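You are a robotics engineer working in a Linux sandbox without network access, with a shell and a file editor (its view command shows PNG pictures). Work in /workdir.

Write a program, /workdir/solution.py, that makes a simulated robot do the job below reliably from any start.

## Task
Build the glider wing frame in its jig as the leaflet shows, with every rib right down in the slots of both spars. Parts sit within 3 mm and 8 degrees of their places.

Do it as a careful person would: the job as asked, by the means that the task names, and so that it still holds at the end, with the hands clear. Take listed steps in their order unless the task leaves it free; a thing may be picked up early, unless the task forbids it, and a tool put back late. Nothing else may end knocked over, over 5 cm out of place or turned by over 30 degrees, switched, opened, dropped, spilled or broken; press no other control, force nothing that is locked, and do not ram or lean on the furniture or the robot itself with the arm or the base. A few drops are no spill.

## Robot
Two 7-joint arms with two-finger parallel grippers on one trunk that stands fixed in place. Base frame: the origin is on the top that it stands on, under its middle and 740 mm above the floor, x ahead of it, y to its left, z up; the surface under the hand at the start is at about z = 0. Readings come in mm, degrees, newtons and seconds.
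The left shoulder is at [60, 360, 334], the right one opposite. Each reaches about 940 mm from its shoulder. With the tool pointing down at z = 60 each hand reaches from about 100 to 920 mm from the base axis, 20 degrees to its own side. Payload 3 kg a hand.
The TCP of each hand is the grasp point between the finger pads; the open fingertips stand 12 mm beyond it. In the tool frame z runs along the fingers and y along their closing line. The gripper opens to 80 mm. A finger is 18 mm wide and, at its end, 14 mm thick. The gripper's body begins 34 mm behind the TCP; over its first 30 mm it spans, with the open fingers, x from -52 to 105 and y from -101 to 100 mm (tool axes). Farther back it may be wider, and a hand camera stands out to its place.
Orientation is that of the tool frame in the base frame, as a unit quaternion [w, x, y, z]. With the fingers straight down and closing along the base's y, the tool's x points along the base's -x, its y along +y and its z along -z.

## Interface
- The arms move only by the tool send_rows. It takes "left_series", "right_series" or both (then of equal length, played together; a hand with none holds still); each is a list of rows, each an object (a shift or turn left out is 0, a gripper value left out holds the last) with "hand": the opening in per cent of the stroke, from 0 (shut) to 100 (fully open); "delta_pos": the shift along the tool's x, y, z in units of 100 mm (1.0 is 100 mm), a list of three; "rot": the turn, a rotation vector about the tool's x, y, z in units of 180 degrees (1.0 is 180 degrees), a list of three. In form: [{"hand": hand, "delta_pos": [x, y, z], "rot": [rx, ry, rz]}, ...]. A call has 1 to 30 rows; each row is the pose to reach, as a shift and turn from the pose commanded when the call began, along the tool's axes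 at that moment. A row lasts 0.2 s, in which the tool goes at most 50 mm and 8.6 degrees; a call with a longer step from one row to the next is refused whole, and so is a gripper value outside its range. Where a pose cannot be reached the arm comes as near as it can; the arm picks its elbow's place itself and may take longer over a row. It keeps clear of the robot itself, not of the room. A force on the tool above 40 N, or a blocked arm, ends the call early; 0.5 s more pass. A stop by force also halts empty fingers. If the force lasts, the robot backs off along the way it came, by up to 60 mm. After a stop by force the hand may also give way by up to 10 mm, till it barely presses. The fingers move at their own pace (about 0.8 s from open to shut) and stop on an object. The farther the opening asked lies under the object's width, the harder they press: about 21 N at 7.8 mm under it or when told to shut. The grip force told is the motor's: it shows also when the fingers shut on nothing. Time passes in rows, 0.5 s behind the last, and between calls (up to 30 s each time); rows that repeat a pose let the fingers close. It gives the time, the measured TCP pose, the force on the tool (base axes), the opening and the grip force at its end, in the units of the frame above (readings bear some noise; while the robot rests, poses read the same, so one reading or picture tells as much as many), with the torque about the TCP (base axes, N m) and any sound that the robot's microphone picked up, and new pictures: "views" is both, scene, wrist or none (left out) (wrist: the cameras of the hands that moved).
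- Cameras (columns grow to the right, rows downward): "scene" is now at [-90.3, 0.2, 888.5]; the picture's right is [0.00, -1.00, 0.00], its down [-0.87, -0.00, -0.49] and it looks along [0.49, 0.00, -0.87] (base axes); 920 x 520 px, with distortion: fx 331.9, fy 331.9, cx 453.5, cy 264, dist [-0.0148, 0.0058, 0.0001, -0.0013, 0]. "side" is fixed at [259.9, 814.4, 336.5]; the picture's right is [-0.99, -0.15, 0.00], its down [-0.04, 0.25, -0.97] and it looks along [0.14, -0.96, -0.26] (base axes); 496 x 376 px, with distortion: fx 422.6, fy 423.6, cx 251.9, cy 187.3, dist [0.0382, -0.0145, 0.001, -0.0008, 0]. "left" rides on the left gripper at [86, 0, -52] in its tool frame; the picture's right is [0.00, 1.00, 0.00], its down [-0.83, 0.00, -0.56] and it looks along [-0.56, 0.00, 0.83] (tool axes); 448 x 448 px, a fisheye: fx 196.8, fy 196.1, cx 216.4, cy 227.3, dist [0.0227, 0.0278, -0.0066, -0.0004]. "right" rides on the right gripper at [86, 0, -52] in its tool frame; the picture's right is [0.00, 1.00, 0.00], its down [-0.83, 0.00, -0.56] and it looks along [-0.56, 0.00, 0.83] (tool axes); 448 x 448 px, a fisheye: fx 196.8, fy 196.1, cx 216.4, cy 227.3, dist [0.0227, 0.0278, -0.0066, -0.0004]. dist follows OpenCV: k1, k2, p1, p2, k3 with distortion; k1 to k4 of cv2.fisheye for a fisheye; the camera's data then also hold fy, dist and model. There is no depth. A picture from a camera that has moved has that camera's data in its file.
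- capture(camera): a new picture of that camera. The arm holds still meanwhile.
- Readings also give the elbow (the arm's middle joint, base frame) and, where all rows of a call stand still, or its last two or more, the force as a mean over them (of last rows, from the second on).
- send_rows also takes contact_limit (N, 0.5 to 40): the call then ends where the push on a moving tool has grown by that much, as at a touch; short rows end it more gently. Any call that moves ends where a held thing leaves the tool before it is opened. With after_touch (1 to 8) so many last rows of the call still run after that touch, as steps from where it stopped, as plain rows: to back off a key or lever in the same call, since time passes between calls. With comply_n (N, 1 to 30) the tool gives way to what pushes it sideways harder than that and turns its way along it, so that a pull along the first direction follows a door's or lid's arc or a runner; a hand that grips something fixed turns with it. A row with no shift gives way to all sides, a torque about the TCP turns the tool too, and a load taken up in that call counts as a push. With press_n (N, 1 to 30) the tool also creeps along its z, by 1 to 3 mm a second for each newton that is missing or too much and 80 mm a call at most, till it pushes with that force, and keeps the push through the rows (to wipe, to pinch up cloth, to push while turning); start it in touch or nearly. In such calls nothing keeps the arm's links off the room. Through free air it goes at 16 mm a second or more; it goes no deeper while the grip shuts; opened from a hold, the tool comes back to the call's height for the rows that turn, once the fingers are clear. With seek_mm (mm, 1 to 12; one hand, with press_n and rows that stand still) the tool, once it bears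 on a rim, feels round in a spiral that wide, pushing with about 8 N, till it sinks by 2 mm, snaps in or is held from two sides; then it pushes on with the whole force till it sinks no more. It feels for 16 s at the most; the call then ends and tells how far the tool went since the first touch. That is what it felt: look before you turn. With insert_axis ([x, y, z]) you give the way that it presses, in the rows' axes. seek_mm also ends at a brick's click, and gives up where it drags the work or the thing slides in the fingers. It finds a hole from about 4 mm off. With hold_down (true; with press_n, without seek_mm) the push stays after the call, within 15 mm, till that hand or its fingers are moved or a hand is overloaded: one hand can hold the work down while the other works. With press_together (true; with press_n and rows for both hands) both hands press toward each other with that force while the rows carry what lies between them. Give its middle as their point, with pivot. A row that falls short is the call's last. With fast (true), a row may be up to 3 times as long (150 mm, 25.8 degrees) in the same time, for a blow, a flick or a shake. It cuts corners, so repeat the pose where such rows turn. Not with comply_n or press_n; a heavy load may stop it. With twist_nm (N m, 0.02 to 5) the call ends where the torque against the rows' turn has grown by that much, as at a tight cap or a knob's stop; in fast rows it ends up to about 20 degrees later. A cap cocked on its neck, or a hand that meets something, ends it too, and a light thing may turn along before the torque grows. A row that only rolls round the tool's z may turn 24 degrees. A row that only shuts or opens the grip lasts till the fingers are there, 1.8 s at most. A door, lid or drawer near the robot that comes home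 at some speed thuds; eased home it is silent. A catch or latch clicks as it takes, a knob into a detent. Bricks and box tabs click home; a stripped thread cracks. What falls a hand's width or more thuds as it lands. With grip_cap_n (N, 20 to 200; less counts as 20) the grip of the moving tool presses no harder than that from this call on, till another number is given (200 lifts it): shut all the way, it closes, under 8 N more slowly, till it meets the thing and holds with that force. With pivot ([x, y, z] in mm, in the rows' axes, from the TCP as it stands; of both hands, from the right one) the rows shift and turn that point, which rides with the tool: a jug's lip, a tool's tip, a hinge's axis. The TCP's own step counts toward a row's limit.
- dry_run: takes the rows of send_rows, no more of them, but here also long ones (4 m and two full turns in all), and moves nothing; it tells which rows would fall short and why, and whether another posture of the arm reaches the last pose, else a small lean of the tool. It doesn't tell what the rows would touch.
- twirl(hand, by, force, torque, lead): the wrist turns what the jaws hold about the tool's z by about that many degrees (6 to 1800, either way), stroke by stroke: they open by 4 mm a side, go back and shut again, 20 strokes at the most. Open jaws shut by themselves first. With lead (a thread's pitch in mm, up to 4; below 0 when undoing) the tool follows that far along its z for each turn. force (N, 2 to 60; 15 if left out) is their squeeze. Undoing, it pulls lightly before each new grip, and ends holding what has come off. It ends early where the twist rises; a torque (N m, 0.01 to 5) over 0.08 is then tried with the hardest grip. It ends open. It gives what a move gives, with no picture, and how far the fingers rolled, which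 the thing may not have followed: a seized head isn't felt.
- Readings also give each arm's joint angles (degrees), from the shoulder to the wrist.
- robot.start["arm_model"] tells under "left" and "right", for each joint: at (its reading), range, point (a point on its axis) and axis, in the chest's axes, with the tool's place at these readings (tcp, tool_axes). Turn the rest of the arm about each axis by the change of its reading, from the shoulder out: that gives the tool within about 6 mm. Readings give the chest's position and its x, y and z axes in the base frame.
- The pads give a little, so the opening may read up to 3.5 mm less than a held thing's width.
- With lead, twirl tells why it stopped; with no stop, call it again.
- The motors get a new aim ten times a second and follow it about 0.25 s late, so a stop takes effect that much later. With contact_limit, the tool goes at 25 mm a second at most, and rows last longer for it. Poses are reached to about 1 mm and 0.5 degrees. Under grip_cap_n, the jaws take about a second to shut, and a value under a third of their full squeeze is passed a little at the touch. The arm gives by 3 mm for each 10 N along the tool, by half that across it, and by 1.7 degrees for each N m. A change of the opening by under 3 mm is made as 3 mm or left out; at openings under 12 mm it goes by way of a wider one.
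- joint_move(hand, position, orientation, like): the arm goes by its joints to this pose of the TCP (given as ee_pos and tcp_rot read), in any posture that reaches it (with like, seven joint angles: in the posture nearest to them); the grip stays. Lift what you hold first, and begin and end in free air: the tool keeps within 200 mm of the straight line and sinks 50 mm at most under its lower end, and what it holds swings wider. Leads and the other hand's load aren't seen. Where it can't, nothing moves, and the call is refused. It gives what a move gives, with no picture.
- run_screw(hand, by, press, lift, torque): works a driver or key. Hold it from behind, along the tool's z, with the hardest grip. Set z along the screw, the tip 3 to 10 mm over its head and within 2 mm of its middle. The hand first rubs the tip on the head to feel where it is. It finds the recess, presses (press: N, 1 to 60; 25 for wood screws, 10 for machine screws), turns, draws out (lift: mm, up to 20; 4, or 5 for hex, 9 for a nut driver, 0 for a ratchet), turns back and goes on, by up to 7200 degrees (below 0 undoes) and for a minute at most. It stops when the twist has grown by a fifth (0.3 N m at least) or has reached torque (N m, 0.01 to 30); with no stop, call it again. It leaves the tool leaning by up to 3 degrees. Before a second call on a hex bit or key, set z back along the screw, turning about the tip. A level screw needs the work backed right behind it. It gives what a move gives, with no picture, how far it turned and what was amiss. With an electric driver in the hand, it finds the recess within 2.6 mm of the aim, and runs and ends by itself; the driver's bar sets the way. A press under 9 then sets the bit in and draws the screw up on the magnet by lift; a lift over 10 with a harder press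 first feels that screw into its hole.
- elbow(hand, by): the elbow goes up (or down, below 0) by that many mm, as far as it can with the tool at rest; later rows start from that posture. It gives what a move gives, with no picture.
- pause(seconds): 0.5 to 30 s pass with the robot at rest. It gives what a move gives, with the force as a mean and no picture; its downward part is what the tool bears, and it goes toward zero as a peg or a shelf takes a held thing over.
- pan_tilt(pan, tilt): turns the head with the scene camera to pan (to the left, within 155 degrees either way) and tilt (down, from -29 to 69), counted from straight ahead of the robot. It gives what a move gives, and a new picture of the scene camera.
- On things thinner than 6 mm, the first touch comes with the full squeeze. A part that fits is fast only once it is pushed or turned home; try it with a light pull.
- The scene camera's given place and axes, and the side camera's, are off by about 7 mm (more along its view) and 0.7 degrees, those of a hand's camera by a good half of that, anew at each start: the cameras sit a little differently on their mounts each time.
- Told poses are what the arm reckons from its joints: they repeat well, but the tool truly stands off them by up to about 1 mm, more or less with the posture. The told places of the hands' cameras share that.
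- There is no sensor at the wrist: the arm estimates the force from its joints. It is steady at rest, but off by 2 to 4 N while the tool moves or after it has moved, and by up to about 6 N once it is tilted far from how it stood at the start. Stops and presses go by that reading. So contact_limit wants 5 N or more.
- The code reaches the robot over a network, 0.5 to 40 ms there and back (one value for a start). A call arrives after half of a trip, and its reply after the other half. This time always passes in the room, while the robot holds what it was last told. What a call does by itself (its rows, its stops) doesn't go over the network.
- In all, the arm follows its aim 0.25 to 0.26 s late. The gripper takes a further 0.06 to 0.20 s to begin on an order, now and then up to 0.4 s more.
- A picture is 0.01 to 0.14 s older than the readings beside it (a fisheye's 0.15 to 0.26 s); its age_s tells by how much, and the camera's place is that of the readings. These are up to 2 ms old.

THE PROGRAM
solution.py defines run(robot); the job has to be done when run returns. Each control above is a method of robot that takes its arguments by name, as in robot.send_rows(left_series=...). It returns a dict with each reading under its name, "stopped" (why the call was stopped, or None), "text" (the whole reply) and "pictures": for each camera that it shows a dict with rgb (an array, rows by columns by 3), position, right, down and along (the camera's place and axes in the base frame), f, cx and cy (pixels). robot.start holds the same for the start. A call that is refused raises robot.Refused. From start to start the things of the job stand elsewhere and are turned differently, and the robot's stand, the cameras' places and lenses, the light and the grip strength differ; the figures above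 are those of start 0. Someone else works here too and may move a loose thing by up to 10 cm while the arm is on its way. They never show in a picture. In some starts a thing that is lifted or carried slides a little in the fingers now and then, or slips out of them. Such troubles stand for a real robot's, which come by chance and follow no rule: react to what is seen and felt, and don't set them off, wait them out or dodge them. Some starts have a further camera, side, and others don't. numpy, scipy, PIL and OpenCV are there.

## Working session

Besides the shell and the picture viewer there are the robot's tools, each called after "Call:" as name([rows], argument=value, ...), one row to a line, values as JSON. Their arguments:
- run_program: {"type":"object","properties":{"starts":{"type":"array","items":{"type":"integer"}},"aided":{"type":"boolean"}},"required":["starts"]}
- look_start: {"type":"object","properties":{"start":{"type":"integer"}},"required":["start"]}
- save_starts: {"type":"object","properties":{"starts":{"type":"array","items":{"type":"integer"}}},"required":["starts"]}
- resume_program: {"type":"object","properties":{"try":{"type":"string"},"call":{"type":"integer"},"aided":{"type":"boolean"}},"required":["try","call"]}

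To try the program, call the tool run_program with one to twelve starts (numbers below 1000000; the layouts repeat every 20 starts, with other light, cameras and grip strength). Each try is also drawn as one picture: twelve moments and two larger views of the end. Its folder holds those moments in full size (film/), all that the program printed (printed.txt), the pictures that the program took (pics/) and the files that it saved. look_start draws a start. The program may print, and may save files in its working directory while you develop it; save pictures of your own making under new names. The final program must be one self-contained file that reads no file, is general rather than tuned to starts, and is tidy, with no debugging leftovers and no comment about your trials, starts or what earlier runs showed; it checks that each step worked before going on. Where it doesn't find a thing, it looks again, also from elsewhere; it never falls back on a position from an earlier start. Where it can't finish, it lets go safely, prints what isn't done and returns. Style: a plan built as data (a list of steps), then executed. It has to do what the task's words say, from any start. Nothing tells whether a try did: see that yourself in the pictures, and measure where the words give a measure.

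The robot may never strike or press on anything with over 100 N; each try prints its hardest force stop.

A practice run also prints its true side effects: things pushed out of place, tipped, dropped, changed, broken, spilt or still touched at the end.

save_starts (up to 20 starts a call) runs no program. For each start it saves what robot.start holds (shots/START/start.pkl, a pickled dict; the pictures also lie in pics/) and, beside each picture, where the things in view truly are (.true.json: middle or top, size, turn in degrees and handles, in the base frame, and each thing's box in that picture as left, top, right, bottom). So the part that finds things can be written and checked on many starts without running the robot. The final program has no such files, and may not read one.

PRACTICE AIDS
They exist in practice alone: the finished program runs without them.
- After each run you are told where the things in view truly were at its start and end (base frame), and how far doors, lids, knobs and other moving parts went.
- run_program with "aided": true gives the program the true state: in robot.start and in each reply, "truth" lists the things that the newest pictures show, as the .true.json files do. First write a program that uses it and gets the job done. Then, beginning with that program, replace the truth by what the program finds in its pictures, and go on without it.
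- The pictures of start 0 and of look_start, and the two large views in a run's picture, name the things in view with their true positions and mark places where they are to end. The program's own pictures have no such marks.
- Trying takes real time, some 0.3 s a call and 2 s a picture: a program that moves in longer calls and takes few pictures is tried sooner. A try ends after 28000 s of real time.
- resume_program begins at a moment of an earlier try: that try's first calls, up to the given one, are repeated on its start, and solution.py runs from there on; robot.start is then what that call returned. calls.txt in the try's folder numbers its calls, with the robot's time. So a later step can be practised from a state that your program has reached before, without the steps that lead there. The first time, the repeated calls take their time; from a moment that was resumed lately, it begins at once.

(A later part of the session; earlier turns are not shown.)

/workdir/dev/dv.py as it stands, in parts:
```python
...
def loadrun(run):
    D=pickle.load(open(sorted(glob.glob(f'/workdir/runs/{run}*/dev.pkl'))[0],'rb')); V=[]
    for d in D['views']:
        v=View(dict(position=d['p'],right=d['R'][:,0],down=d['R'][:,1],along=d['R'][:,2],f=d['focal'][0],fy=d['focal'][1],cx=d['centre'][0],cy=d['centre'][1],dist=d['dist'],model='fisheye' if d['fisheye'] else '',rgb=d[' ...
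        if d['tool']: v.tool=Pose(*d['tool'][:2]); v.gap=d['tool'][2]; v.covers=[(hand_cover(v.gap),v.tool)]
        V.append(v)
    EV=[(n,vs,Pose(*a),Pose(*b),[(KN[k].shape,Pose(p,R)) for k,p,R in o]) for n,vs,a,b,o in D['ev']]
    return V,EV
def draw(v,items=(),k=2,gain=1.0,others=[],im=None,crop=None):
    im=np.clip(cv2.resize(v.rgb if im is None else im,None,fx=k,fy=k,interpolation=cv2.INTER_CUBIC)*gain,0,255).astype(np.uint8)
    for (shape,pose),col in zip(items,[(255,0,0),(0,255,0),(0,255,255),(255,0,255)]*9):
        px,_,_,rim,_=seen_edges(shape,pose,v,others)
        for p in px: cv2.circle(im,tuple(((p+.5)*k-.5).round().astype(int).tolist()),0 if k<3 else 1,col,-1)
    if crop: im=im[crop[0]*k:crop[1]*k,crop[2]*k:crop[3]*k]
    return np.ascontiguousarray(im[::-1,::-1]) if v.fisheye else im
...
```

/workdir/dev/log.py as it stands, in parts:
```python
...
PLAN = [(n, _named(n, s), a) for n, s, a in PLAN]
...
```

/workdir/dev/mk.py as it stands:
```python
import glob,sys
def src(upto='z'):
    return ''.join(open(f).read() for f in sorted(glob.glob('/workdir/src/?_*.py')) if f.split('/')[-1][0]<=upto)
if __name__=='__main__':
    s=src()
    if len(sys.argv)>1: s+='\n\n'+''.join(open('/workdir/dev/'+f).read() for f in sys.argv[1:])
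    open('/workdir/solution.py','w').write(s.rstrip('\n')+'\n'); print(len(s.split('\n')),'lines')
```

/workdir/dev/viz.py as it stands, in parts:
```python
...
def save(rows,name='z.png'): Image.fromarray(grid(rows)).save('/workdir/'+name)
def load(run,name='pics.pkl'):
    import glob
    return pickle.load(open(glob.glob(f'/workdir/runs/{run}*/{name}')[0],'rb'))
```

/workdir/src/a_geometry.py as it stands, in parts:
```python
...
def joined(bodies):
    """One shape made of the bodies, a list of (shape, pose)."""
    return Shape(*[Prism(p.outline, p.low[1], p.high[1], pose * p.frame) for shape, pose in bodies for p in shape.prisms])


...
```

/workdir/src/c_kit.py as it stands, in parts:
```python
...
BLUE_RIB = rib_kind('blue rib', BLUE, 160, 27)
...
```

Call:
run_program(starts=[8,22,24,26,28,29,30,31,32,34,35,36], aided=true)

```text
start 8: the program ran to its end; ended at 2193 s after 1611 calls; force stops 4, the hardest at 43 N; side effects: none; picture: runs/051_start8/film.png
truly, at the start (base frame, mm): main spar middle [521.0, -105.0, 20.0], turned -90.0 degrees; rear spar middle [485.0, -105.0, 17.0], turned -90.0 degrees; wing rib middle [367.0, 240.0, 22.0], turned -90.0 degrees; wing rib middle [375.0, 195.0, 24.0], turned -90.0 degrees; wing rib middle [371.0, 150.0, 23.0], turned -90.0 degrees; wing rib middle [371.0, -360.0, 23.0], turned -90.0 degrees; wing rib middle [367.0, -405.0, 22.0], turned -90.0 degrees; wing rib middle [375.0, -450.0, 24.0], turned -90.0 degrees; carbon tube middle [449.0, -105.0, 14.0], turned -90.0 degrees; servo saddle middle [624.0, -374.0, 20.0], turned -41.0 degrees; leaflet middle [637.0, -94.0, 133.0], turned -91.0 degrees; balsa carton middle [500.0, 370.0, 30.0], turned 0.0 degrees; film carton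 middle [500.0, -580.0, 30.0], turned -180.0 degrees
truly, at the end (base frame, mm): main spar middle [255.0, -105.0, 19.0], turned -90.0 degrees; rear spar middle [317.0, -105.0, 16.0], turned -90.0 degrees; wing rib middle [293.0, -255.0, 31.0], turned -90.0 degrees; wing rib middle [295.0, -135.0, 25.0], turned -90.0 degrees; wing rib middle [292.0, -196.0, 29.0], turned -90.0 degrees; wing rib middle [291.0, -15.0, 24.0], turned -90.0 degrees; wing rib middle [367.0, -405.0, 22.0], turned -90.0 degrees; wing rib middle [295.0, -75.0, 30.0], turned -90.0 degrees; carbon tube middle [449.0, -105.0, 14.0], turned -90.0 degrees; servo saddle middle [624.0, -374.0, 20.0], turned -41.0 degrees; film carton middle [500.0, -580.0, 30.0], turned -180.0 degrees; balsa carton middle [500.0, 370.0, 30.0], turned 0.0 degrees; leaflet middle [637.0, -94.0, 133.0], turned -91.0 degrees; clip-in motor middle [524.0, 616.0, 35.0], turned -90.0 degrees
right blue rib into both spars: the blue rib stands 8.8 mm high at the main spar and 5.1 mm at the rear one
right blue rib into both spars: the blue rib stands 9.0 mm high at the main spar and 7.5 mm at the rear one
right blue rib into both spars: the blue rib stands 8.8 mm high at the main spar and 7.5 mm at the rear one
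right blue rib into both spars: the blue rib stands 8.2 mm high at the main spar and 5.4 mm at the rear one
right blue rib into both spars: the blue rib stands 8.9 mm high at the main spar and 7.6 mm at the rear one
right blue rib into both spars: the blue rib stands 8.9 mm high at the main spar and 7.7 mm at the rear one
right blue rib into both spars: the blue rib stands 8.9 mm high at the main spar and 7.1 mm at the rear one
right blue rib into both spars: the blue rib stands 8.7 mm high at the main spar and 5.2 mm at the rear one
right blue rib into both spars: the blue rib stands 8.4 mm high at the main spar and 5.4 mm at the rear one
right blue rib into both spars: the blue rib stands 8.9 mm high at the main spar and 7.5 mm at the rear one
right blue rib into both spars: the blue rib stands 8.8 mm high at the main spar and 7.3 mm at the rear one
right blue rib into both spars: the blue rib stands 8.6 mm high at the main spar and 7.3 mm at the rear one
Not done: right blue rib into both spars; left blue rib into both spars; every rib right down; carbon tube into the notches; servo saddle astride the rear spar; hands clear

start 22: the program ran to its end; ended at 1120 s after 838 calls; force stops 0; side effects: none; picture: runs/051_start22/film.png
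truly, at the start (base frame, mm): main spar middle [521.0, -105.0, 20.0], turned -90.0 degrees; rear spar middle [485.0, -105.0, 17.0], turned -90.0 degrees; wing rib middle [367.0, 240.0, 22.0], turned -90.0 degrees; wing rib middle [375.0, 195.0, 24.0], turned -90.0 degrees; wing rib middle [371.0, 150.0, 23.0], turned -90.0 degrees; wing rib middle [371.0, -360.0, 23.0], turned -90.0 degrees; wing rib middle [367.0, -405.0, 22.0], turned -90.0 degrees; wing rib middle [375.0, -450.0, 24.0], turned -90.0 degrees; carbon tube middle [449.0, -105.0, 14.0], turned -90.0 degrees; servo saddle middle [582.0, -460.0, 20.0], turned -132.0 degrees; leaflet middle [644.0, -97.0, 133.0], turned -91.0 degrees; balsa carton middle [500.0, 370.0, 30.0], turned 0.0 degrees; film carton middle [500.0, -580.0, 30.0], turned -180.0 degrees
truly, at the end (base frame, mm): main spar middle [255.0, -105.0, 19.0], turned -90.0 degrees; rear spar middle [317.0, -105.0, 16.0], turned -90.0 degrees; wing rib middle [287.0, -255.0, 23.0], turned -90.0 degrees; wing rib middle [295.0, -135.0, 25.0], turned -90.0 degrees; wing rib middle [291.0, -195.0, 24.0], turned -90.0 degrees; wing rib middle [291.0, -15.0, 24.0], turned -90.0 degrees; wing rib middle [287.0, 45.0, 23.0], turned -90.0 degrees; wing rib middle [295.0, -75.0, 25.0], turned -90.0 degrees; carbon tube middle [277.0, -104.0, 32.0], turned -90.0 degrees; servo saddle middle [317.0, -105.0, 29.0], turned -90.0 degrees; film carton middle [500.0, -580.0, 30.0], turned -180.0 degrees; balsa carton middle [500.0, 370.0, 30.0], turned 0.0 degrees; leaflet middle [644.0, -97.0, 133.0], turned -91.0 degrees; clip-in motor middle [524.0, 616.0, 35.0], turned -90.0 degrees
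The wing frame is built.

start 24: the program ran to its end; ended at 1241 s after 798 calls; force stops 0; side effects: none; picture: runs/051_start24/film.png
truly, at the start (base frame, mm): main spar middle [521.0, -55.0, 20.0], turned -90.0 degrees; rear spar middle [485.0, -55.0, 17.0], turned -90.0 degrees; wing rib middle [367.0, 290.0, 22.0], turned -90.0 degrees; wing rib middle [375.0, 245.0, 24.0], turned -90.0 degrees; wing rib middle [371.0, 200.0, 23.0], turned -90.0 degrees; wing rib middle [371.0, -310.0, 23.0], turned -90.0 degrees; wing rib middle [367.0, -355.0, 22.0], turned -90.0 degrees; wing rib middle [375.0, -400.0, 24.0], turned -90.0 degrees; carbon tube middle [449.0, -55.0, 14.0], turned -90.0 degrees; servo saddle middle [674.0, -320.0, 20.0], turned 94.0 degrees; leaflet middle [645.0, -64.0, 133.0], turned -88.0 degrees; film carton middle [500.0, -530.0, 30.0], turned -180.0 degrees; balsa carton middle [500.0, 420.0, 30.0], turned 0.0 degrees
truly, at the end (base frame, mm): main spar middle [255.0, -55.0, 19.0], turned -90.0 degrees; rear spar middle [317.0, -55.0, 16.0], turned -90.0 degrees; wing rib middle [287.0, -205.0, 23.0], turned -90.0 degrees; wing rib middle [295.0, -85.0, 25.0], turned -90.0 degrees; wing rib middle [291.0, -145.0, 24.0], turned -90.0 degrees; wing rib middle [291.0, 35.0, 24.0], turned -90.0 degrees; wing rib middle [287.0, 95.0, 23.0], turned -90.0 degrees; wing rib middle [295.0, -25.0, 25.0], turned -90.0 degrees; carbon tube middle [277.0, -56.0, 32.0], turned -90.0 degrees; servo saddle middle [317.0, -56.0, 29.0], turned 90.0 degrees; balsa carton middle [500.0, 420.0, 30.0], turned 0.0 degrees; film carton middle [500.0, -530.0, 30.0], turned -180.0 degrees; leaflet middle [647.0, -61.0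, 133.0], turned -88.0 degrees; clip-in motor middle [524.0, 666.0, 35.0], turned -90.0 degrees
The wing frame is built.

start 26: the program ran to its end; ended at 1114 s after 763 calls; force stops 0; side effects: none; picture: runs/051_start26/film.png
truly, at the start (base frame, mm): main spar middle [521.0, -55.0, 20.0], turned -90.0 degrees; rear spar middle [485.0, -55.0, 17.0], turned -90.0 degrees; wing rib middle [367.0, 290.0, 22.0], turned -90.0 degrees; wing rib middle [375.0, 245.0, 24.0], turned -90.0 degrees; wing rib middle [371.0, 200.0, 23.0], turned -90.0 degrees; wing rib middle [371.0, -310.0, 23.0], turned -90.0 degrees; wing rib middle [367.0, -355.0, 22.0], turned -90.0 degrees; wing rib middle [375.0, -400.0, 24.0], turned -90.0 degrees; carbon tube middle [449.0, -55.0, 14.0], turned -90.0 degrees; servo saddle middle [548.0, -368.0, 20.0], turned 46.0 degrees; leaflet middle [652.0, -93.0, 133.0], turned -91.0 degrees; film carton middle [500.0, -530.0, 30.0], turned -180.0 degrees; balsa carton middle [500.0, 420.0, 30.0], turned 0.0 degrees
truly, at the end (base frame, mm): main spar middle [255.0, -55.0, 19.0], turned -90.0 degrees; rear spar middle [317.0, -55.0, 16.0], turned -90.0 degrees; wing rib middle [287.0, -204.0, 23.0], turned -90.0 degrees; wing rib middle [295.0, -85.0, 25.0], turned -90.0 degrees; wing rib middle [291.0, -145.0, 24.0], turned -90.0 degrees; wing rib middle [291.0, 36.0, 24.0], turned -90.0 degrees; wing rib middle [287.0, 96.0, 23.0], turned -90.0 degrees; wing rib middle [295.0, -24.0, 25.0], turned -90.0 degrees; carbon tube middle [277.0, -54.0, 32.0], turned -90.0 degrees; servo saddle middle [318.0, -55.0, 29.0], turned 90.0 degrees; film carton middle [500.0, -530.0, 30.0], turned -180.0 degrees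; balsa carton middle [500.0, 420.0, 30.0], turned 0.0 degrees; leaflet middle [652.0, -93.0, 133.0], turned -91.0 degrees; clip-in motor middle [524.0, 666.0, 35.0], turned -90.0 degrees
The wing frame is built.

start 28: the program ran to its end; ended at 1199 s after 809 calls; force stops 0; side effects: none; picture: runs/051_start28/film.png
truly, at the start (base frame, mm): main spar middle [521.0, -105.0, 20.0], turned -90.0 degrees; rear spar middle [485.0, -105.0, 17.0], turned -90.0 degrees; wing rib middle [367.0, 240.0, 22.0], turned -90.0 degrees; wing rib middle [375.0, 195.0, 24.0], turned -90.0 degrees; wing rib middle [371.0, 150.0, 23.0], turned -90.0 degrees; wing rib middle [371.0, -360.0, 23.0], turned -90.0 degrees; wing rib middle [367.0, -405.0, 22.0], turned -90.0 degrees; wing rib middle [375.0, -450.0, 24.0], turned -90.0 degrees; carbon tube middle [449.0, -105.0, 14.0], turned -90.0 degrees; servo saddle middle [624.0, -374.0, 20.0], turned -41.0 degrees; film carton middle [500.0, -580.0, 30.0], turned -180.0 degrees; leaflet middle [637.0, -94.0, 133.0], turned -91.0 degrees; balsa carton middle [500.0, 370.0, 30.0], turned 0.0 degrees
truly, at the end (base frame, mm): main spar middle [255.0, -105.0, 19.0], turned -90.0 degrees; rear spar middle [317.0, -105.0, 16.0], turned -90.0 degrees; wing rib middle [287.0, -255.0, 23.0], turned -90.0 degrees; wing rib middle [295.0, -135.0, 25.0], turned -90.0 degrees; wing rib middle [291.0, -195.0, 24.0], turned -90.0 degrees; wing rib middle [291.0, -15.0, 24.0], turned -90.0 degrees; wing rib middle [287.0, 45.0, 23.0], turned -90.0 degrees; wing rib middle [295.0, -75.0, 25.0], turned -90.0 degrees; carbon tube middle [277.0, -106.0, 32.0], turned -90.0 degrees; servo saddle middle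 [317.0, -105.0, 29.0], turned 90.0 degrees; film carton middle [500.0, -580.0, 30.0], turned -180.0 degrees; balsa carton middle [500.0, 370.0, 30.0], turned 0.0 degrees; leaflet middle [637.0, -94.0, 133.0], turned -91.0 degrees; clip-in motor middle [524.0, 616.0, 35.0], turned -90.0 degrees
servo saddle astride the rear spar: the fingers have missed the servo saddle
The wing frame is built.

start 29: the program ran to its end; ended at 980 s after 713 calls; force stops 0; side effects: none; picture: runs/051_start29/film.png
truly, at the start (base frame, mm): main spar middle [521.0, -55.0, 20.0], turned -90.0 degrees; rear spar middle [485.0, -55.0, 17.0], turned -90.0 degrees; wing rib middle [367.0, 290.0, 22.0], turned -90.0 degrees; wing rib middle [375.0, 245.0, 24.0], turned -90.0 degrees; wing rib middle [371.0, 200.0, 23.0], turned -90.0 degrees; wing rib middle [371.0, -310.0, 23.0], turned -90.0 degrees; wing rib middle [367.0, -355.0, 22.0], turned -90.0 degrees; wing rib middle [375.0, -400.0, 24.0], turned -90.0 degrees; carbon tube middle [449.0, -55.0, 14.0], turned -90.0 degrees; servo saddle middle [610.0, -389.0, 20.0], turned -179.0 degrees; leaflet middle [647.0, -55.0, 133.0], turned -90.0 degrees; balsa carton middle [500.0, 420.0, 30.0], turned 0.0 degrees
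truly, at the end (base frame, mm): main spar middle [255.0, -55.0, 19.0], turned -90.0 degrees; rear spar middle [317.0, -55.0, 16.0], turned -90.0 degrees; wing rib middle [287.0, -205.0, 23.0], turned -90.0 degrees; wing rib middle [295.0, -85.0, 25.0], turned -90.0 degrees; wing rib middle [291.0, -145.0, 24.0], turned -90.0 degrees; wing rib middle [291.0, 35.0, 24.0], turned -90.0 degrees; wing rib middle [287.0, 95.0, 23.0], turned -90.0 degrees; wing rib middle [295.0, -25.0, 25.0], turned -90.0 degrees; carbon tube middle [277.0, -55.0, 32.0], turned -90.0 degrees; servo saddle middle [318.0, -55.0, 29.0], turned -90.0 degrees; balsa carton middle [500.0, 420.0, 30.0], turned 0.0 degrees; film carton middle [500.0, -530.0, 30.0], turned 180.0 degrees; leaflet middle [647.0, -55.0, 133.0], turned -90.0 degrees; clip-in motor middle [525.0, 666.0, 35.0], turned -90.0 degrees
The wing frame is built.

start 30: the program ran to its end; ended at 1058 s after 731 calls; force stops 0; side effects: none; picture: runs/051_start30/film.png
truly, at the start (base frame, mm): main spar middle [521.0, -55.0, 20.0], turned -90.0 degrees; rear spar middle [485.0, -55.0, 17.0], turned -90.0 degrees; wing rib middle [367.0, 290.0, 22.0], turned -90.0 degrees; wing rib middle [375.0, 245.0, 24.0], turned -90.0 degrees; wing rib middle [371.0, 200.0, 23.0], turned -90.0 degrees; wing rib middle [371.0, -310.0, 23.0], turned -90.0 degrees; wing rib middle [367.0, -355.0, 22.0], turned -90.0 degrees; wing rib middle [375.0, -400.0, 24.0], turned -90.0 degrees; carbon tube middle [449.0, -55.0, 14.0], turned -90.0 degrees; servo saddle middle [674.0, -317.0, 20.0], turned 159.0 degrees; leaflet middle [641.0, -30.0, 133.0], turned -90.0 degrees; balsa carton middle [500.0,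 420.0, 30.0], turned 0.0 degrees; film carton middle [500.0, -530.0, 30.0], turned 180.0 degrees
truly, at the end (base frame, mm): main spar middle [255.0, -55.0, 19.0], turned -90.0 degrees; rear spar middle [317.0, -55.0, 16.0], turned -90.0 degrees; wing rib middle [287.0, -205.0, 23.0], turned -90.0 degrees; wing rib middle [295.0, -86.0, 25.0], turned -90.0 degrees; wing rib middle [291.0, -145.0, 24.0], turned -90.0 degrees; wing rib middle [291.0, 35.0, 24.0], turned -90.0 degrees; wing rib middle [287.0, 95.0, 23.0], turned -90.0 degrees; wing rib middle [295.0, -25.0, 25.0], turned -90.0 degrees; carbon tube middle [278.0, -55.0, 32.0], turned -90.0 degrees; servo saddle middle [318.0, -56.0, 29.0], turned 90.0 degrees; film carton middle [500.0, -530.0, 30.0], turned 180.0 degrees; balsa carton middle [500.0, 420.0, 30.0], turned 0.0 degrees; leaflet middle [641.0, -30.0, 133.0], turned -90.0 degrees; clip-in motor middle [525.0, 666.0, 35.0], turned -90.0 degrees
The wing frame is built.

start 31: the program ran to its end; ended at 1039 s after 751 calls; force stops 0; side effects: none; picture: runs/051_start31/film.png
truly, at the start (base frame, mm): main spar middle [521.0, -55.0, 20.0], turned -90.0 degrees; rear spar middle [485.0, -55.0, 17.0], turned -90.0 degrees; wing rib middle [367.0, 290.0, 22.0], turned -90.0 degrees; wing rib middle [375.0, 245.0, 24.0], turned -90.0 degrees; wing rib middle [371.0, 200.0, 23.0], turned -90.0 degrees; wing rib middle [371.0, -310.0, 23.0], turned -90.0 degrees; wing rib middle [367.0, -355.0, 22.0], turned -90.0 degrees; wing rib middle [375.0, -400.0, 24.0], turned -90.0 degrees; carbon tube middle [441.0, -55.0, 14.0], turned -94.0 degrees; servo saddle middle [626.0, -336.0, 20.0], turned -71.0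 degrees; leaflet middle [651.0, -62.0, 133.0], turned -90.0 degrees; balsa carton middle [500.0, 420.0, 30.0], turned 0.0 degrees; film carton middle [500.0, -530.0, 30.0], turned -180.0 degrees
truly, at the end (base frame, mm): main spar middle [255.0, -55.0, 19.0], turned -90.0 degrees; rear spar middle [317.0, -55.0, 16.0], turned -90.0 degrees; wing rib middle [287.0, -205.0, 23.0], turned -90.0 degrees; wing rib middle [295.0, -85.0, 25.0], turned -90.0 degrees; wing rib middle [291.0, -145.0, 24.0], turned -90.0 degrees; wing rib middle [291.0, 35.0, 24.0], turned -90.0 degrees; wing rib middle [287.0, 95.0, 23.0], turned -90.0 degrees; wing rib middle [295.0, -24.0, 25.0], turned -90.0 degrees; carbon tube middle [277.0, -55.0, 32.0], turned -90.0 degrees; servo saddle middle [318.0, -54.0, 29.0], turned -90.0 degrees; film carton middle [500.0, -530.0, 30.0], turned -180.0 degrees; balsa carton middle [500.0, 420.0, 30.0], turned 0.0 degrees; leaflet middle [651.0, -62.0, 133.0], turned -90.0 degrees; clip-in motor middle [524.0, 666.0, 35.0], turned -90.0 degrees
The wing frame is built.

start 32: the program ran to its end; ended at 2059 s after 1134 calls; force stops 0; side effects: none; picture: runs/051_start32/film.png
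truly, at the start (base frame, mm): main spar middle [521.0, -55.0, 20.0], turned -90.0 degrees; rear spar middle [485.0, -55.0, 17.0], turned -90.0 degrees; wing rib middle [367.0, 290.0, 22.0], turned -90.0 degrees; wing rib middle [375.0, 245.0, 24.0], turned -90.0 degrees; wing rib middle [371.0, 200.0, 23.0], turned -90.0 degrees; wing rib middle [371.0, -310.0, 23.0], turned -90.0 degrees; wing rib middle [367.0, -355.0, 22.0], turned -90.0 degrees; wing rib middle [375.0, -400.0, 24.0], turned -90.0 degrees; carbon tube middle [432.0, -41.0, 10.0], turned -91.0 degrees; servo saddle middle [617.0, -382.0, 20.0], turned 124.0 degrees; leaflet middle [642.0, -68.0, 133.0], turned -90.0 degrees; balsa carton middle [500.0, 420.0, 30.0], turned 0.0 degrees; film carton middle [500.0, -530.0, 30.0], turned -180.0 degrees
truly, at the end (base frame, mm): main spar middle [255.0, -55.0, 19.0], turned -90.0 degrees; rear spar middle [317.0, -55.0, 16.0], turned -90.0 degrees; wing rib middle [287.0, -205.0, 23.0], turned -90.0 degrees; wing rib middle [295.0, -85.0, 25.0], turned -90.0 degrees; wing rib middle [291.0, -145.0, 24.0], turned -90.0 degrees; wing rib middle [291.0, 35.0, 24.0], turned -90.0 degrees; wing rib middle [287.0, 95.0, 23.0], turned -90.0 degrees; wing rib middle [295.0, -25.0, 25.0], turned -90.0 degrees; carbon tube middle [277.0, -55.0, 32.0], turned -90.0 degrees; servo saddle middle [318.0, -54.0, 29.0], turned -90.0 degrees; balsa carton middle [500.0, 420.0, 30.0], turned 0.0 degrees; film carton middle [500.0, -530.0, 30.0], turned -180.0 degrees; leaflet middle [642.0, -68.0, 133.0], turned -90.0 degrees; clip-in motor middle [524.0, 666.0, 35.0], turned -90.0 degrees
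left white rib into both spars: the white rib has slipped out of the fingers
left white rib into both spars: no white rib is to be found
left white rib into both spars: there is no room to look at the white rib
left white rib into both spars: there is no room to look at the white rib
left white rib into both spars: there is no room to look at the white rib
left white rib into both spars: the fingers have missed the white rib
left white rib into both spars: no white rib is to be found
left white rib into both spars: no white rib is to be found
right blue rib into both spars: the blue rib has slipped out of the fingers
servo saddle astride the rear spar: the servo saddle has slipped out of the fingers
servo saddle astride the rear spar: the right hand did not arrive (stopped in row 1 (right hand): the held thing left the tool; the commanded pose is now the measured one)
The wing frame is built.

start 34: the program ran to its end; ended at 158 s after 109 calls; force stops 0; side effects: wg main is still touched; picture: runs/051_start34/film.png
truly, at the start (base frame, mm): main spar middle [521.0, -105.0, 20.0], turned -90.0 degrees; rear spar middle [485.0, -105.0, 17.0], turned -90.0 degrees; wing rib middle [367.0, 240.0, 22.0], turned -90.0 degrees; wing rib middle [375.0, 195.0, 24.0], turned -90.0 degrees; wing rib middle [371.0, 150.0, 23.0], turned -90.0 degrees; wing rib middle [371.0, -360.0, 23.0], turned -90.0 degrees; wing rib middle [367.0, -405.0, 22.0], turned -90.0 degrees; wing rib middle [375.0, -450.0, 24.0], turned -90.0 degrees; carbon tube middle [449.0, -105.0, 14.0], turned -90.0 degrees; servo saddle middle [611.0, -416.0, 20.0], turned -13.0 degrees; leaflet middle [647.0, -105.0, 133.0], turned -90.0 degrees; balsa carton middle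 [500.0, 370.0, 30.0], turned 0.0 degrees; film carton middle [500.0, -580.0, 30.0], turned 180.0 degrees
truly, at the end (base frame, mm): main spar middle [316.0, -107.0, 110.0], turned -90.0 degrees; rear spar middle [485.0, -105.0, 17.0], turned -90.0 degrees; wing rib middle [367.0, 240.0, 22.0], turned -90.0 degrees; wing rib middle [375.0, 195.0, 24.0], turned -90.0 degrees; wing rib middle [371.0, 150.0, 23.0], turned -90.0 degrees; wing rib middle [371.0, -360.0, 23.0], turned -90.0 degrees; wing rib middle [367.0, -405.0, 22.0], turned -90.0 degrees; wing rib middle [375.0, -450.0, 24.0], turned -90.0 degrees; carbon tube middle [449.0, -105.0, 14.0], turned -90.0 degrees; servo saddle middle [611.0, -416.0, 20.0], turned -13.0 degrees; film carton middle [500.0, -580.0, 30.0], turned 180.0 degrees; leaflet middle [647.0, -105.0, 133.0], turned -90.0 degrees
rear spar into the jig: the rear spar does not go into its seat
rear spar into the jig: there is no room to set the rear spar down
rear spar into the jig: there is no room to set the rear spar down
rear spar into the jig: there is no room to set the rear spar down
rear spar into the jig: there is no room to set the rear spar down
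rear spar into the jig: there is no room to set the rear spar down
rear spar into the jig: there is no room to set the rear spar down
rear spar into the jig: there is no room to set the rear spar down
rear spar into the jig: there is no room to set the rear spar down
rear spar into the jig: there is no room to set the rear spar down
rear spar into the jig: there is no room to set the rear spar down
rear spar into the jig: there is no room to set the rear spar down
Not done: rear spar into the jig; main spar into the jig; right orange rib into both spars; left orange rib into both spars; right white rib into both spars; left white rib into both spars; right blue rib into both spars; left blue rib into both spars; every rib right down; carbon tube into the notches; servo saddle astride the rear spar; hands clear
hands clear: there is no room to set the rear spar down
hands clear: there is no room to set the rear spar down
hands clear: there is no room to set the rear spar down
hands clear: there is no room to set the rear spar down
hands clear: there is no room to set the rear spar down
hands clear: there is no room to set the rear spar down
hands clear: there is no room to set the rear spar down
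hands clear: there is no room to set the rear spar down
hands clear: there is no room to set the rear spar down
hands clear: there is no room to set the rear spar down
hands clear: there is no room to set the rear spar down
hands clear: there is no room to set the rear spar down

start 35: the program ran to its end; ended at 1172 s after 775 calls; force stops 0; side effects: none; picture: runs/051_start35/film.png
truly, at the start (base frame, mm): main spar middle [521.0, -55.0, 20.0], turned -90.0 degrees; rear spar middle [485.0, -55.0, 17.0], turned -90.0 degrees; wing rib middle [367.0, 290.0, 22.0], turned -90.0 degrees; wing rib middle [375.0, 245.0, 24.0], turned -90.0 degrees; wing rib middle [371.0, 200.0, 23.0], turned -90.0 degrees; wing rib middle [371.0, -310.0, 23.0], turned -90.0 degrees; wing rib middle [367.0, -355.0, 22.0], turned -90.0 degrees; wing rib middle [375.0, -400.0, 24.0], turned -90.0 degrees; carbon tube middle [449.0, -55.0, 14.0], turned -90.0 degrees; servo saddle middle [640.0, -330.0, 20.0], turned 147.0 degrees; balsa carton middle [500.0, 420.0, 30.0], turned 0.0 degrees; leaflet middle [647.0, -55.0, 133.0], turned -90.0 degrees; film carton middle [500.0, -530.0, 30.0], turned 180.0 degrees
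truly, at the end (base frame, mm): main spar middle [255.0, -55.0, 19.0], turned -90.0 degrees; rear spar middle [317.0, -55.0, 16.0], turned -90.0 degrees; wing rib middle [287.0, -205.0, 23.0], turned -90.0 degrees; wing rib middle [295.0, -85.0, 25.0], turned -90.0 degrees; wing rib middle [291.0, -145.0, 24.0], turned -90.0 degrees; wing rib middle [291.0, 35.0, 24.0], turned -90.0 degrees; wing rib middle [287.0, 95.0, 23.0], turned -90.0 degrees; wing rib middle [295.0, -25.0, 25.0], turned -90.0 degrees; carbon tube middle [277.0, -55.0, 32.0], turned -90.0 degrees; servo saddle middle [317.0, -55.0, 29.0], turned 90.0 degrees; film carton middle [500.0, -530.0, 30.0], turned 180.0 degrees; balsa carton middle [500.0, 420.0, 30.0], turned 0.0 degrees; leaflet middle [647.0, -55.0, 133.0], turned -90.0 degrees; clip-in motor middle [525.0, 666.0, 35.0], turned -90.0 degrees
right orange rib into both spars: the orange rib has slipped out of the fingers
hands clear: the right hand did not arrive (stopped in row 10 (right hand): the arm was blocked (forearm on something outside); the commanded pose is now the measured one)
The wing frame is built.

start 36: the program ran to its end; ended at 1010 s after 705 calls; force stops 0; side effects: none; picture: runs/051_start36/film.png
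truly, at the start (base frame, mm): main spar middle [521.0, -55.0, 20.0], turned -90.0 degrees; rear spar middle [485.0, -55.0, 17.0], turned -90.0 degrees; wing rib middle [367.0, 290.0, 22.0], turned -90.0 degrees; wing rib middle [375.0, 245.0, 24.0], turned -90.0 degrees; wing rib middle [371.0, 200.0, 23.0], turned -90.0 degrees; wing rib middle [371.0, -310.0, 23.0], turned -90.0 degrees; wing rib middle [367.0, -355.0, 22.0], turned -90.0 degrees; wing rib middle [375.0, -400.0, 24.0], turned -90.0 degrees; carbon tube middle [449.0, -55.0, 14.0], turned -90.0 degrees; servo saddle middle [446.0, -261.0, 20.0], turned 1.0 degrees; leaflet middle [647.0, -55.0, 133.0], turned -90.0 degrees; balsa carton middle [500.0, 420.0, 30.0], turned 0.0 degrees; film carton middle [500.0, -530.0, 30.0], turned -180.0 degrees
truly, at the end (base frame, mm): main spar middle [255.0, -55.0, 19.0], turned -90.0 degrees; rear spar middle [317.0, -55.0, 16.0], turned -90.0 degrees; wing rib middle [287.0, -205.0, 23.0], turned -90.0 degrees; wing rib middle [295.0, -86.0, 25.0], turned -90.0 degrees; wing rib middle [291.0, -145.0, 24.0], turned -90.0 degrees; wing rib middle [291.0, 34.0, 24.0], turned -90.0 degrees; wing rib middle [287.0, 94.0, 23.0], turned -90.0 degrees; wing rib middle [295.0, -25.0, 25.0], turned -90.0 degrees; carbon tube middle [277.0, -55.0, 32.0], turned -90.0 degrees; servo saddle middle [318.0, -56.0, 29.0], turned 90.0 degrees; film carton middle [500.0, -530.0, 30.0], turned -180.0 degrees; balsa carton middle [500.0, 420.0, 30.0], turned 0.0 degrees; leaflet middle [647.0, -55.0, 133.0], turned -90.0 degrees; clip-in motor middle [524.0, 666.0, 35.0], turned -90.0 degrees
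The wing frame is built.
```

```bash
cd /workdir && echo ==34; sed -n '/STEP find the parts/,$p' runs/051_start34/log.txt | cut -c1-240 | head -48; echo ==8; sed -n '/STEP right blue/,$p' runs/051_start8/log.txt | cut -c1-260 | head -60
```

```text
==34
  51.4 STEP find the parts call 30 cpu 8
  54.4   stock main spar [(518.0, -102.0, -90), (821.0, 189.0, -14), (818.0, 153.0, 0), (818.0, 171.0, -6)]
  54.4   stock rear spar [(518.0, -114.0, -90), (482.0, -96.0, -90), (392.0, -444.0, 2), (338.0, 189.0, 0)]
  54.4   stock orange rib [(332.0, 192.0, 2), (332.0, -447.0, -2)]
  54.4   stock white rib [(335.0, -357.0, -2), (320.0, 150.0, 2), (365.0, 255.0, 3), (-23.0, -281.0, 13)]
  54.4   stock blue rib [(332.0, 237.0, 2), (332.0, -402.0, -2)]
  54.4   stock carbon tube [(446.0, -105.0, -90)]
  54.4   stock servo saddle [(605.0, -414.0, -22), (800.0, -405.0, -45), (509.0, 9.0, -80)]
  54.4 STEP rear spar into the jig call 31 cpu 12
  62.9     refine rear spar v [10] [ 520.6 -104.8   15.7][  0.   -0.  -89.7] step [-0.   -0.11  0.22  0.02 -0.03 -0.04] share 0.83
  62.9     refine rear spar v [10] [ 488.  -107.3   -0.8][-0.   0.1 90.3] step [-0.35  0.   -0.05 -0.    0.05  0.02] share 0.62
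  62.9     refine rear spar v [10] [ 492.1 -167.6   -1. ][ 0.   0.  88.5] step [ 0.01 -0.27  0.21  0.    0.04  0.08] share 0.31
  62.9     refine rear spar v [10] [ 484.6 -105.1    9.7][ 0.   0.  90.3] step [ 0.01  0.14  0.14  0.03  0.   -0.04] share 0.82
  62.9     refine rear spar v [10] [ 487.1 -163.8   11.1][ 0.  -0.  88.2] step [-0.07 -0.13 -0.38  0.01 -0.05 -0.17] share 0.33
  62.9     grasp ('[ 515.1 -104.8   29.6][ 23.   -0.  -89.7]', 22)
  71.3     refine rear spar v [11] [ 520.9 -104.9   15.7][  0.  -0. -90.] step [ 0.12  0.01  0.02 -0.01 -0.01 -0.  ] share 0.87
  71.3     grasp ('[ 515.4 -104.9   29.6][ 23.  -0. -90.]', 22)
  79.2   took rear spar gap 4.2 slip [-0.61  0.   -0.87  0.   -0.01  0.  ] call 41
  83.7     refine rear spar v [12] [ 316.6 -106.4   30.1][  0.1  -0.4 -89.8] step [-0.02  0.39  0.19 -0.16 -0.03  0.12] share 0.92
  83.7   home [ 316.1 -105.1   23. ][  0.2   0.  -90. ] gap 4.2 call 44
  91.0     press 316,-105 -> 6.2 | 11.8/-0 8.3/0 6.7/2 6.2/8 6.2/13 6.9/0 | xy [ 0.09 -0.09]
  94.3     refine rear spar v [13] [ 316.3 -105.5   29.2][  0.1  -0.4 -89.8] step [-0.01  0.03  0.05  0.    0.03 -0.05] share 0.92
  94.3   home [ 316.1 -105.1   22.9][  0.2   0.  -89.9] gap 4.2 call 54
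  99.8     press 316,-104 -> 9.9 | 11.7/1 10.0/4 9.9/11 10.8/-1 | xy [ 0.13 -0.78]
 102.9     refine rear spar v [14] [ 316.8 -104.7   29. ][ -0.2   1.  -89.9] step [-0.07 -0.02  0.09 -0.01  0.01  0.01] share 0.96
 102.9   home [ 316.1 -105.    23.2][  0.2  -0.9 -89.9] gap 4.2 call 62
 109.1     press 316,-106 -> 10.0 | 12.0/1 10.1/5 10.0/11 10.0/13 9.9/1 | xy [0.21 0.45]
 112.2     refine rear spar v [15] [ 316.6 -105.3   28.9][  0.1  -0.9 -89.8] step [ 0.06  0.02  0.15 -0.   -0.17 -0.02] share 0.92
 112.2   home [ 316.1 -105.1   23. ][  0.2   0.  -89.9] gap 4.2 call 71
 120.7     press 315,-105 -> 6.2 | 13.5/5 10.1/1 7.0/3 6.2/8 6.2/11 6.2/16 6.7/-0 | xy [1.43 0.13]
 124.1     refine rear spar v [16] [ 316.6 -105.5   29.1][  0.1  -0.1 -89.9] step [ 0.01 -0.02  0.05  0.03  0.    0.  ] share 0.92
 124.1   home [ 316.1 -105.1   23. ][  0.1   0.  -89.9] gap 4.2 call 82
 131.4     press 318,-105 -> 6.0 | 11.3/1 7.7/-0 6.0/2 6.0/11 6.0/13 6.0/0 | xy [-0.7   0.12]
 134.7     refine rear spar v [17] [ 316.3 -104.8   29.1][  0.1   0.  -89.9] step [-0.01  0.03  0.01 -0.03 -0.    0.04] share 0.90
 134.7   home [ 316.1 -105.1   23. ][  0.2   0.  -89.9] gap 4.2 call 92
 140.2     press 316,-102 -> 10.7 | 11.4/2 10.7/5 10.7/13 10.8/1 | xy [ 0.14 -0.17]
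 143.3     refine rear spar v [18] [ 316.5 -105.1   28.7][ -0.1   1.1 -89.9] step [ 0.03 -0.01 -0.13 -0.    0.12  0.04] share 0.96
 143.3   home [ 316.1 -105.    23.1][  0.2  -1.1 -90. ] gap 4.2 call 100
 149.9     press 316,-108 -> 10.5 | 11.9/1 10.5/5 10.5/10 10.5/15 10.6/0 | xy [ 0.12 -0.09]
 151.2 TROUBLE the rear spar does not go into its seat
 153.2     grasp None
 153.2     grasp None
 153.2     grasp None
 153.2     grasp None
 153.2     grasp None
 153.2     grasp None
 153.2     grasp None
 153.2     grasp None
==8
 534.3 STEP right blue rib into both spars call 365 cpu 53
 542.6     refine blue rib v [30] [335.9 239.5   8. ][-0.1 -0.   0. ] step [ 0.25 -0.22  0.35 -0.08 -0.   -0.03] share 0.89
 542.6     refine blue rib v [30] [397.4 239.6   5.6][ -0.   -0.  178.6] step [ 0.11  0.09 -0.04 -0.04 -0.    0.24] share 0.37
 542.6     refine blue rib v [30] [335.9 239.5   8. ][-0.1  0.   0. ] step [-0.13 -0.17  0.21 -0.07  0.    0.06] share 0.89
 542.6     refine blue rib v [30] [397.3 239.6   5.6][ -0.   -0.  178.6] step [ 0.09  0.2  -0.21 -0.05 -0.    0.14] share 0.38
 542.6     refine blue rib v [30] [396.8 234.7   7.1][ -0.    0.  169.9] step [-0.03  0.69  0.08 -0.01  0.   -0.69] share 0.42
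 542.6     refine blue rib v [30] [335.9 239.6   7.9][-0.1 -0.   0. ] step [-0.03 -1.37  2.27 -0.07 -0.01  0.02] share 0.90
 542.6     refine blue rib v [30] [335.9 239.5   8.1][-0.1  0.   0. ] step [-0.06  0.13 -0.24 -0.07  0.   -0.15] share 0.89
 542.6     refine blue rib v [30] [397.3 239.7   5.6][ -0.   -0.  178.6] step [ 0.01  0.22 -0.1  -0.05 -0.    0.14] share 0.37
 542.6     refine blue rib v [30] [396.1 233.6   9. ][ -0.   -0.  169.9] step [-0.    0.44 -0.52 -0.04 -0.01 -0.96] share 0.39
 542.6     refine blue rib v [30] [335.9 239.5   8.1][-0.1  0.   0. ] step [-0.14 -0.08  0.05 -0.08  0.01  0.02] share 0.89
 542.6     grasp ('[339.4 239.6  37.9][ 0. 14.  0.]', 20)
 551.3     refine blue rib v [31] [335.9 240.    7.8][ 0. -0.  0.] step [-0.02 -0.02 -0.    0.07 -0.   -0.02] share 0.96
 551.3     grasp ('[339.4 240.   37.8][ 0. 14.  0.]', 20)
 558.5   took blue rib gap 5.6 slip [ 0.45  0.   -0.66  0.   -0.15  0.  ] call 377
 570.9     press 270,-267 -> -1.2 | 9.8/-0 6.9/-0 4.1/1 1.1/0 -1.0/3 -1.2/8 -1.0/2 | xy [ 0.38 -0.19]
 571.9   level [ 3.2 -0.  29.4][-0.  14.1 -0. ]
 574.3     refine blue rib v [32] [ 248.5 -255.4   35.7][-0. -6. -0.] step [-0.18  0.06  0.   -0.04 -0.01 -0.01] share 0.79
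 574.3     refine frame v [32] [ 255.6 -105.7    9.2][0.  0.  0.2] step [ 0.3  -0.49  0.21  0.    0.    0.14] share 0.76
 574.3   home [ 262.7 -255.8   39.5][0.  8.2 0.2] gap 5.2 call 390
 584.6     press 263,-256 -> 11.4 | 20.6/2 20.4/9 20.1/13 17.1/13 13.7/13 11.5/14 11.4/20 11.4/22 11.8/1 | xy [-0.15 -0.24]
 591.8     press 263,-256 -> 11.4 | 11.6/6 11.5/11 11.4/17 11.4/21 11.4/23 11.7/-0 | xy [-0.1 -0.2]
 592.7    !! moved wing rib [296.0, -136.0, 26.0] -90.0 -> [294.0, -134.0, 28.0] -90.0 2
 599.0     press 262,-253 -> 11.5 | 11.8/3 11.7/10 11.6/15 11.6/19 11.5/23 11.9/-1 | xy [-0.1  -1.24]
 607.1     press 262,-252 -> 11.3 | 11.6/4 11.5/10 11.5/16 11.4/20 11.4/21 11.3/25 11.7/-1 | xy [-0.1  -1.74]
 614.2     press 262,-251 -> 11.4 | 11.7/3 11.5/10 11.5/15 11.4/20 11.4/23 11.7/1 | xy [-0.1  -2.64]
 622.7     press 262,-250 -> 11.2 | 11.6/1 11.4/6 11.3/13 11.3/19 11.3/22 11.2/24 11.9/1 | xy [-0.2  -3.44]
 631.2     press 262,-248 -> 11.5 | 12.8/0 11.7/5 11.6/12 11.5/17 11.5/22 11.5/22 12.0/0 | xy [-0.3  -4.54]
 632.4    !! moved wing rib [295.0, -76.0, 24.0] -90.0 -> [295.0, -74.0, 26.0] -90.0 0
 640.7     press 262,-247 -> 11.4 | 13.6/0 11.7/2 11.5/8 11.5/14 11.4/20 11.4/21 11.4/25 12.0/-1 | xy [-0.3  -5.24]
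 650.5     press 262,-246 -> 11.7 | 14.2/-0 12.0/2 11.9/7 11.8/14 11.8/20 11.7/21 11.7/22 11.9/-0 | xy [-0.3  -6.34]
 660.3     press 262,-245 -> 11.7 | 15.6/0 12.6/1 12.0/5 11.9/10 11.8/16 11.7/20 11.7/24 12.0/0 | xy [-0.2  -7.54]
 662.6    !! moved main spar [256.0, -105.0, 19.0] -90.0 -> [255.0, -104.0, 22.0] -90.0 1
 662.6    !! moved rear spar [317.0, -105.0, 16.0] -90.0 -> [317.0, -104.0, 19.0] -90.0 1
 662.6    !! moved wing rib [291.0, -195.0, 25.0] -90.0 -> [291.0, -194.0, 28.0] -90.0 1
 664.5    !! moved main spar [255.0, -104.0, 22.0] -90.0 -> [255.0, -104.0, 19.0] -90.0 1
 664.5    !! moved rear spar [317.0, -104.0, 19.0] -90.0 -> [317.0, -104.0, 16.0] -90.0 0
 664.5    !! moved wing rib [291.0, -194.0, 28.0] -90.0 -> [291.0, -194.0, 24.0] -90.0 0
 670.2     press 262,-244 -> 11.6 | 16.8/0 14.7/2 12.0/2 11.8/10 11.7/13 11.7/19 11.6/22 12.0/2 | xy [-0.1  -8.44]
 676.6     press 263,-258 -> 11.2 | 11.4/7 11.3/13 11.3/16 11.2/22 11.5/-2 | xy [0.3  1.66]
 683.8     press 263,-259 -> 11.2 | 11.4/7 11.3/11 11.2/17 11.2/20 11.2/22 11.5/-6 | xy [0.4  2.56]
 691.1     press 263,-261 -> 11.3 | 11.6/8 11.4/13 11.4/17 11.4/20 11.3/22 11.6/-5 | xy [0.2  3.46]
 693.2    !! moved main spar [255.0, -104.0, 19.0] -90.0 -> [255.0, -106.0, 21.0] -90.0 1
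 693.2    !! moved wing rib [292.0, -15.0, 24.0] -90.0 -> [291.0, -16.0, 27.0] -90.0 1
 698.5     press 263,-262 -> 11.2 | 11.6/5 11.6/11 11.4/17 11.2/20 11.2/22 11.6/-6 | xy [0.4  4.26]
 700.6    !! moved wing rib [295.0, -74.0, 26.0] -90.0 -> [295.0, -76.0, 28.0] -90.0 1
 704.3    !! moved wing rib [295.0, -76.0, 28.0] -90.0 -> [295.0, -76.0, 25.0] -90.0 0
 704.3    ## call 514 stopped in row 2 (left hand): the force on the tool passed its limit at 43 N (the readings are from after the stop); the commanded pose is now the measured one []
 705.0     press 263,-263 -> 11.2 | 11.4/6 11.4/11 11.3/17 11.2/20 11.6/-6 11.6/-6 | xy [0.4  5.96]
 706.3    !! moved rear spar [317.0, -104.0, 16.0] -90.0 -> [317.0, -106.0, 18.0] -90.0 1
 706.3    !! moved wing rib [294.0, -134.0, 28.0] -90.0 -> [295.0, -136.0, 31.0] -90.0 3
 706.3    !! moved wing rib [291.0, -194.0, 24.0] -90.0 -> [291.0, -196.0, 26.0] -90.0 2
 706.3    !! moved wing rib [291.0, -16.0, 27.0] -90.0 -> [291.0, -16.0, 30.0] -90.0 1
 706.3    !! moved wing rib [295.0, -76.0, 25.0] -90.0 -> [295.0, -76.0, 30.0] -90.0 2
 707.3    !! moved main spar [255.0, -106.0, 21.0] -90.0 -> [255.0, -106.0, 25.0] -90.0 2
 709.2    !! moved main spar [255.0, -106.0, 25.0] -90.0 -> [255.0, -106.0, 20.0] -90.0 1
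 709.2    !! moved wing rib [291.0, -16.0, 30.0] -90.0 -> [291.0, -16.0, 27.0] -90.0 1
 709.2    !! moved wing rib [295.0, -76.0, 30.0] -90.0 -> [295.0, -76.0, 25.0] -90.0 0
 709.2    ## call 519 stopped in row 2 (left hand): the force on the tool passed its limit at 41 N (the readings are from after the stop); the commanded pose is now the measured one []
 709.9     press 263,-264 -> 11.6 | 11.9/5 11.8/11 11.6/-8 11.6/-7 | xy [0.6  6.66]
```

```bash
cd /workdir && for r in 8 22 24 29; do echo == $r; grep -A1 "  home" runs/051_start$r/log.txt | grep -E "press 26|home . 26" | cut -c1-200 | head -14; done
```

```text
== 8
 574.3   home [ 262.7 -255.8   39.5][0.  8.2 0.2] gap 5.2 call 390
 584.6     press 263,-256 -> 11.4 | 20.6/2 20.4/9 20.1/13 17.1/13 13.7/13 11.5/14 11.4/20 11.4/22 11.8/1 | xy [-0.15 -0.24]
== 22
== 24
== 29
```

```bash
cd /workdir && cat > dev/t29.py <<'E'
from dv import *
V,EV=loadrun('051_start8')
ev=[e for e in EV if e[1]==[32]]
v=V[32]
D=pickle.load(open(glob.glob('/workdir/runs/051_start8/dev.pkl')[0],'rb'))
S=[s for s in D['states'].values() if s['name'].startswith('right blue')][0]
fr=joined([(PLAN[i][2]['kind'].shape,PLAN[i][2]['seat']) for i in S['seated']])
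a=draw(v,[],k=5,gain=1.5,crop=(120,340,130,310)); b=draw(v,[(BLUE_RIB.shape,ev[0][3]),(fr,ev[1][3])],k=5,gain=1.5,crop=(120,340,130,310),others=[(BLUE_RIB.shape,ev[0][3])])
save([[a,b]])
E
cd dev && python t29.py; ls ../runs/051_start8/film
```

```text
00_0s.png
01_56s.png
02_138s.png
03_345s.png
04_594s.png
05_815s.png
06_1034s.png
07_1338s.png
08_1620s.png
09_1849s.png
10_2066s.png
11_2193s.png
```

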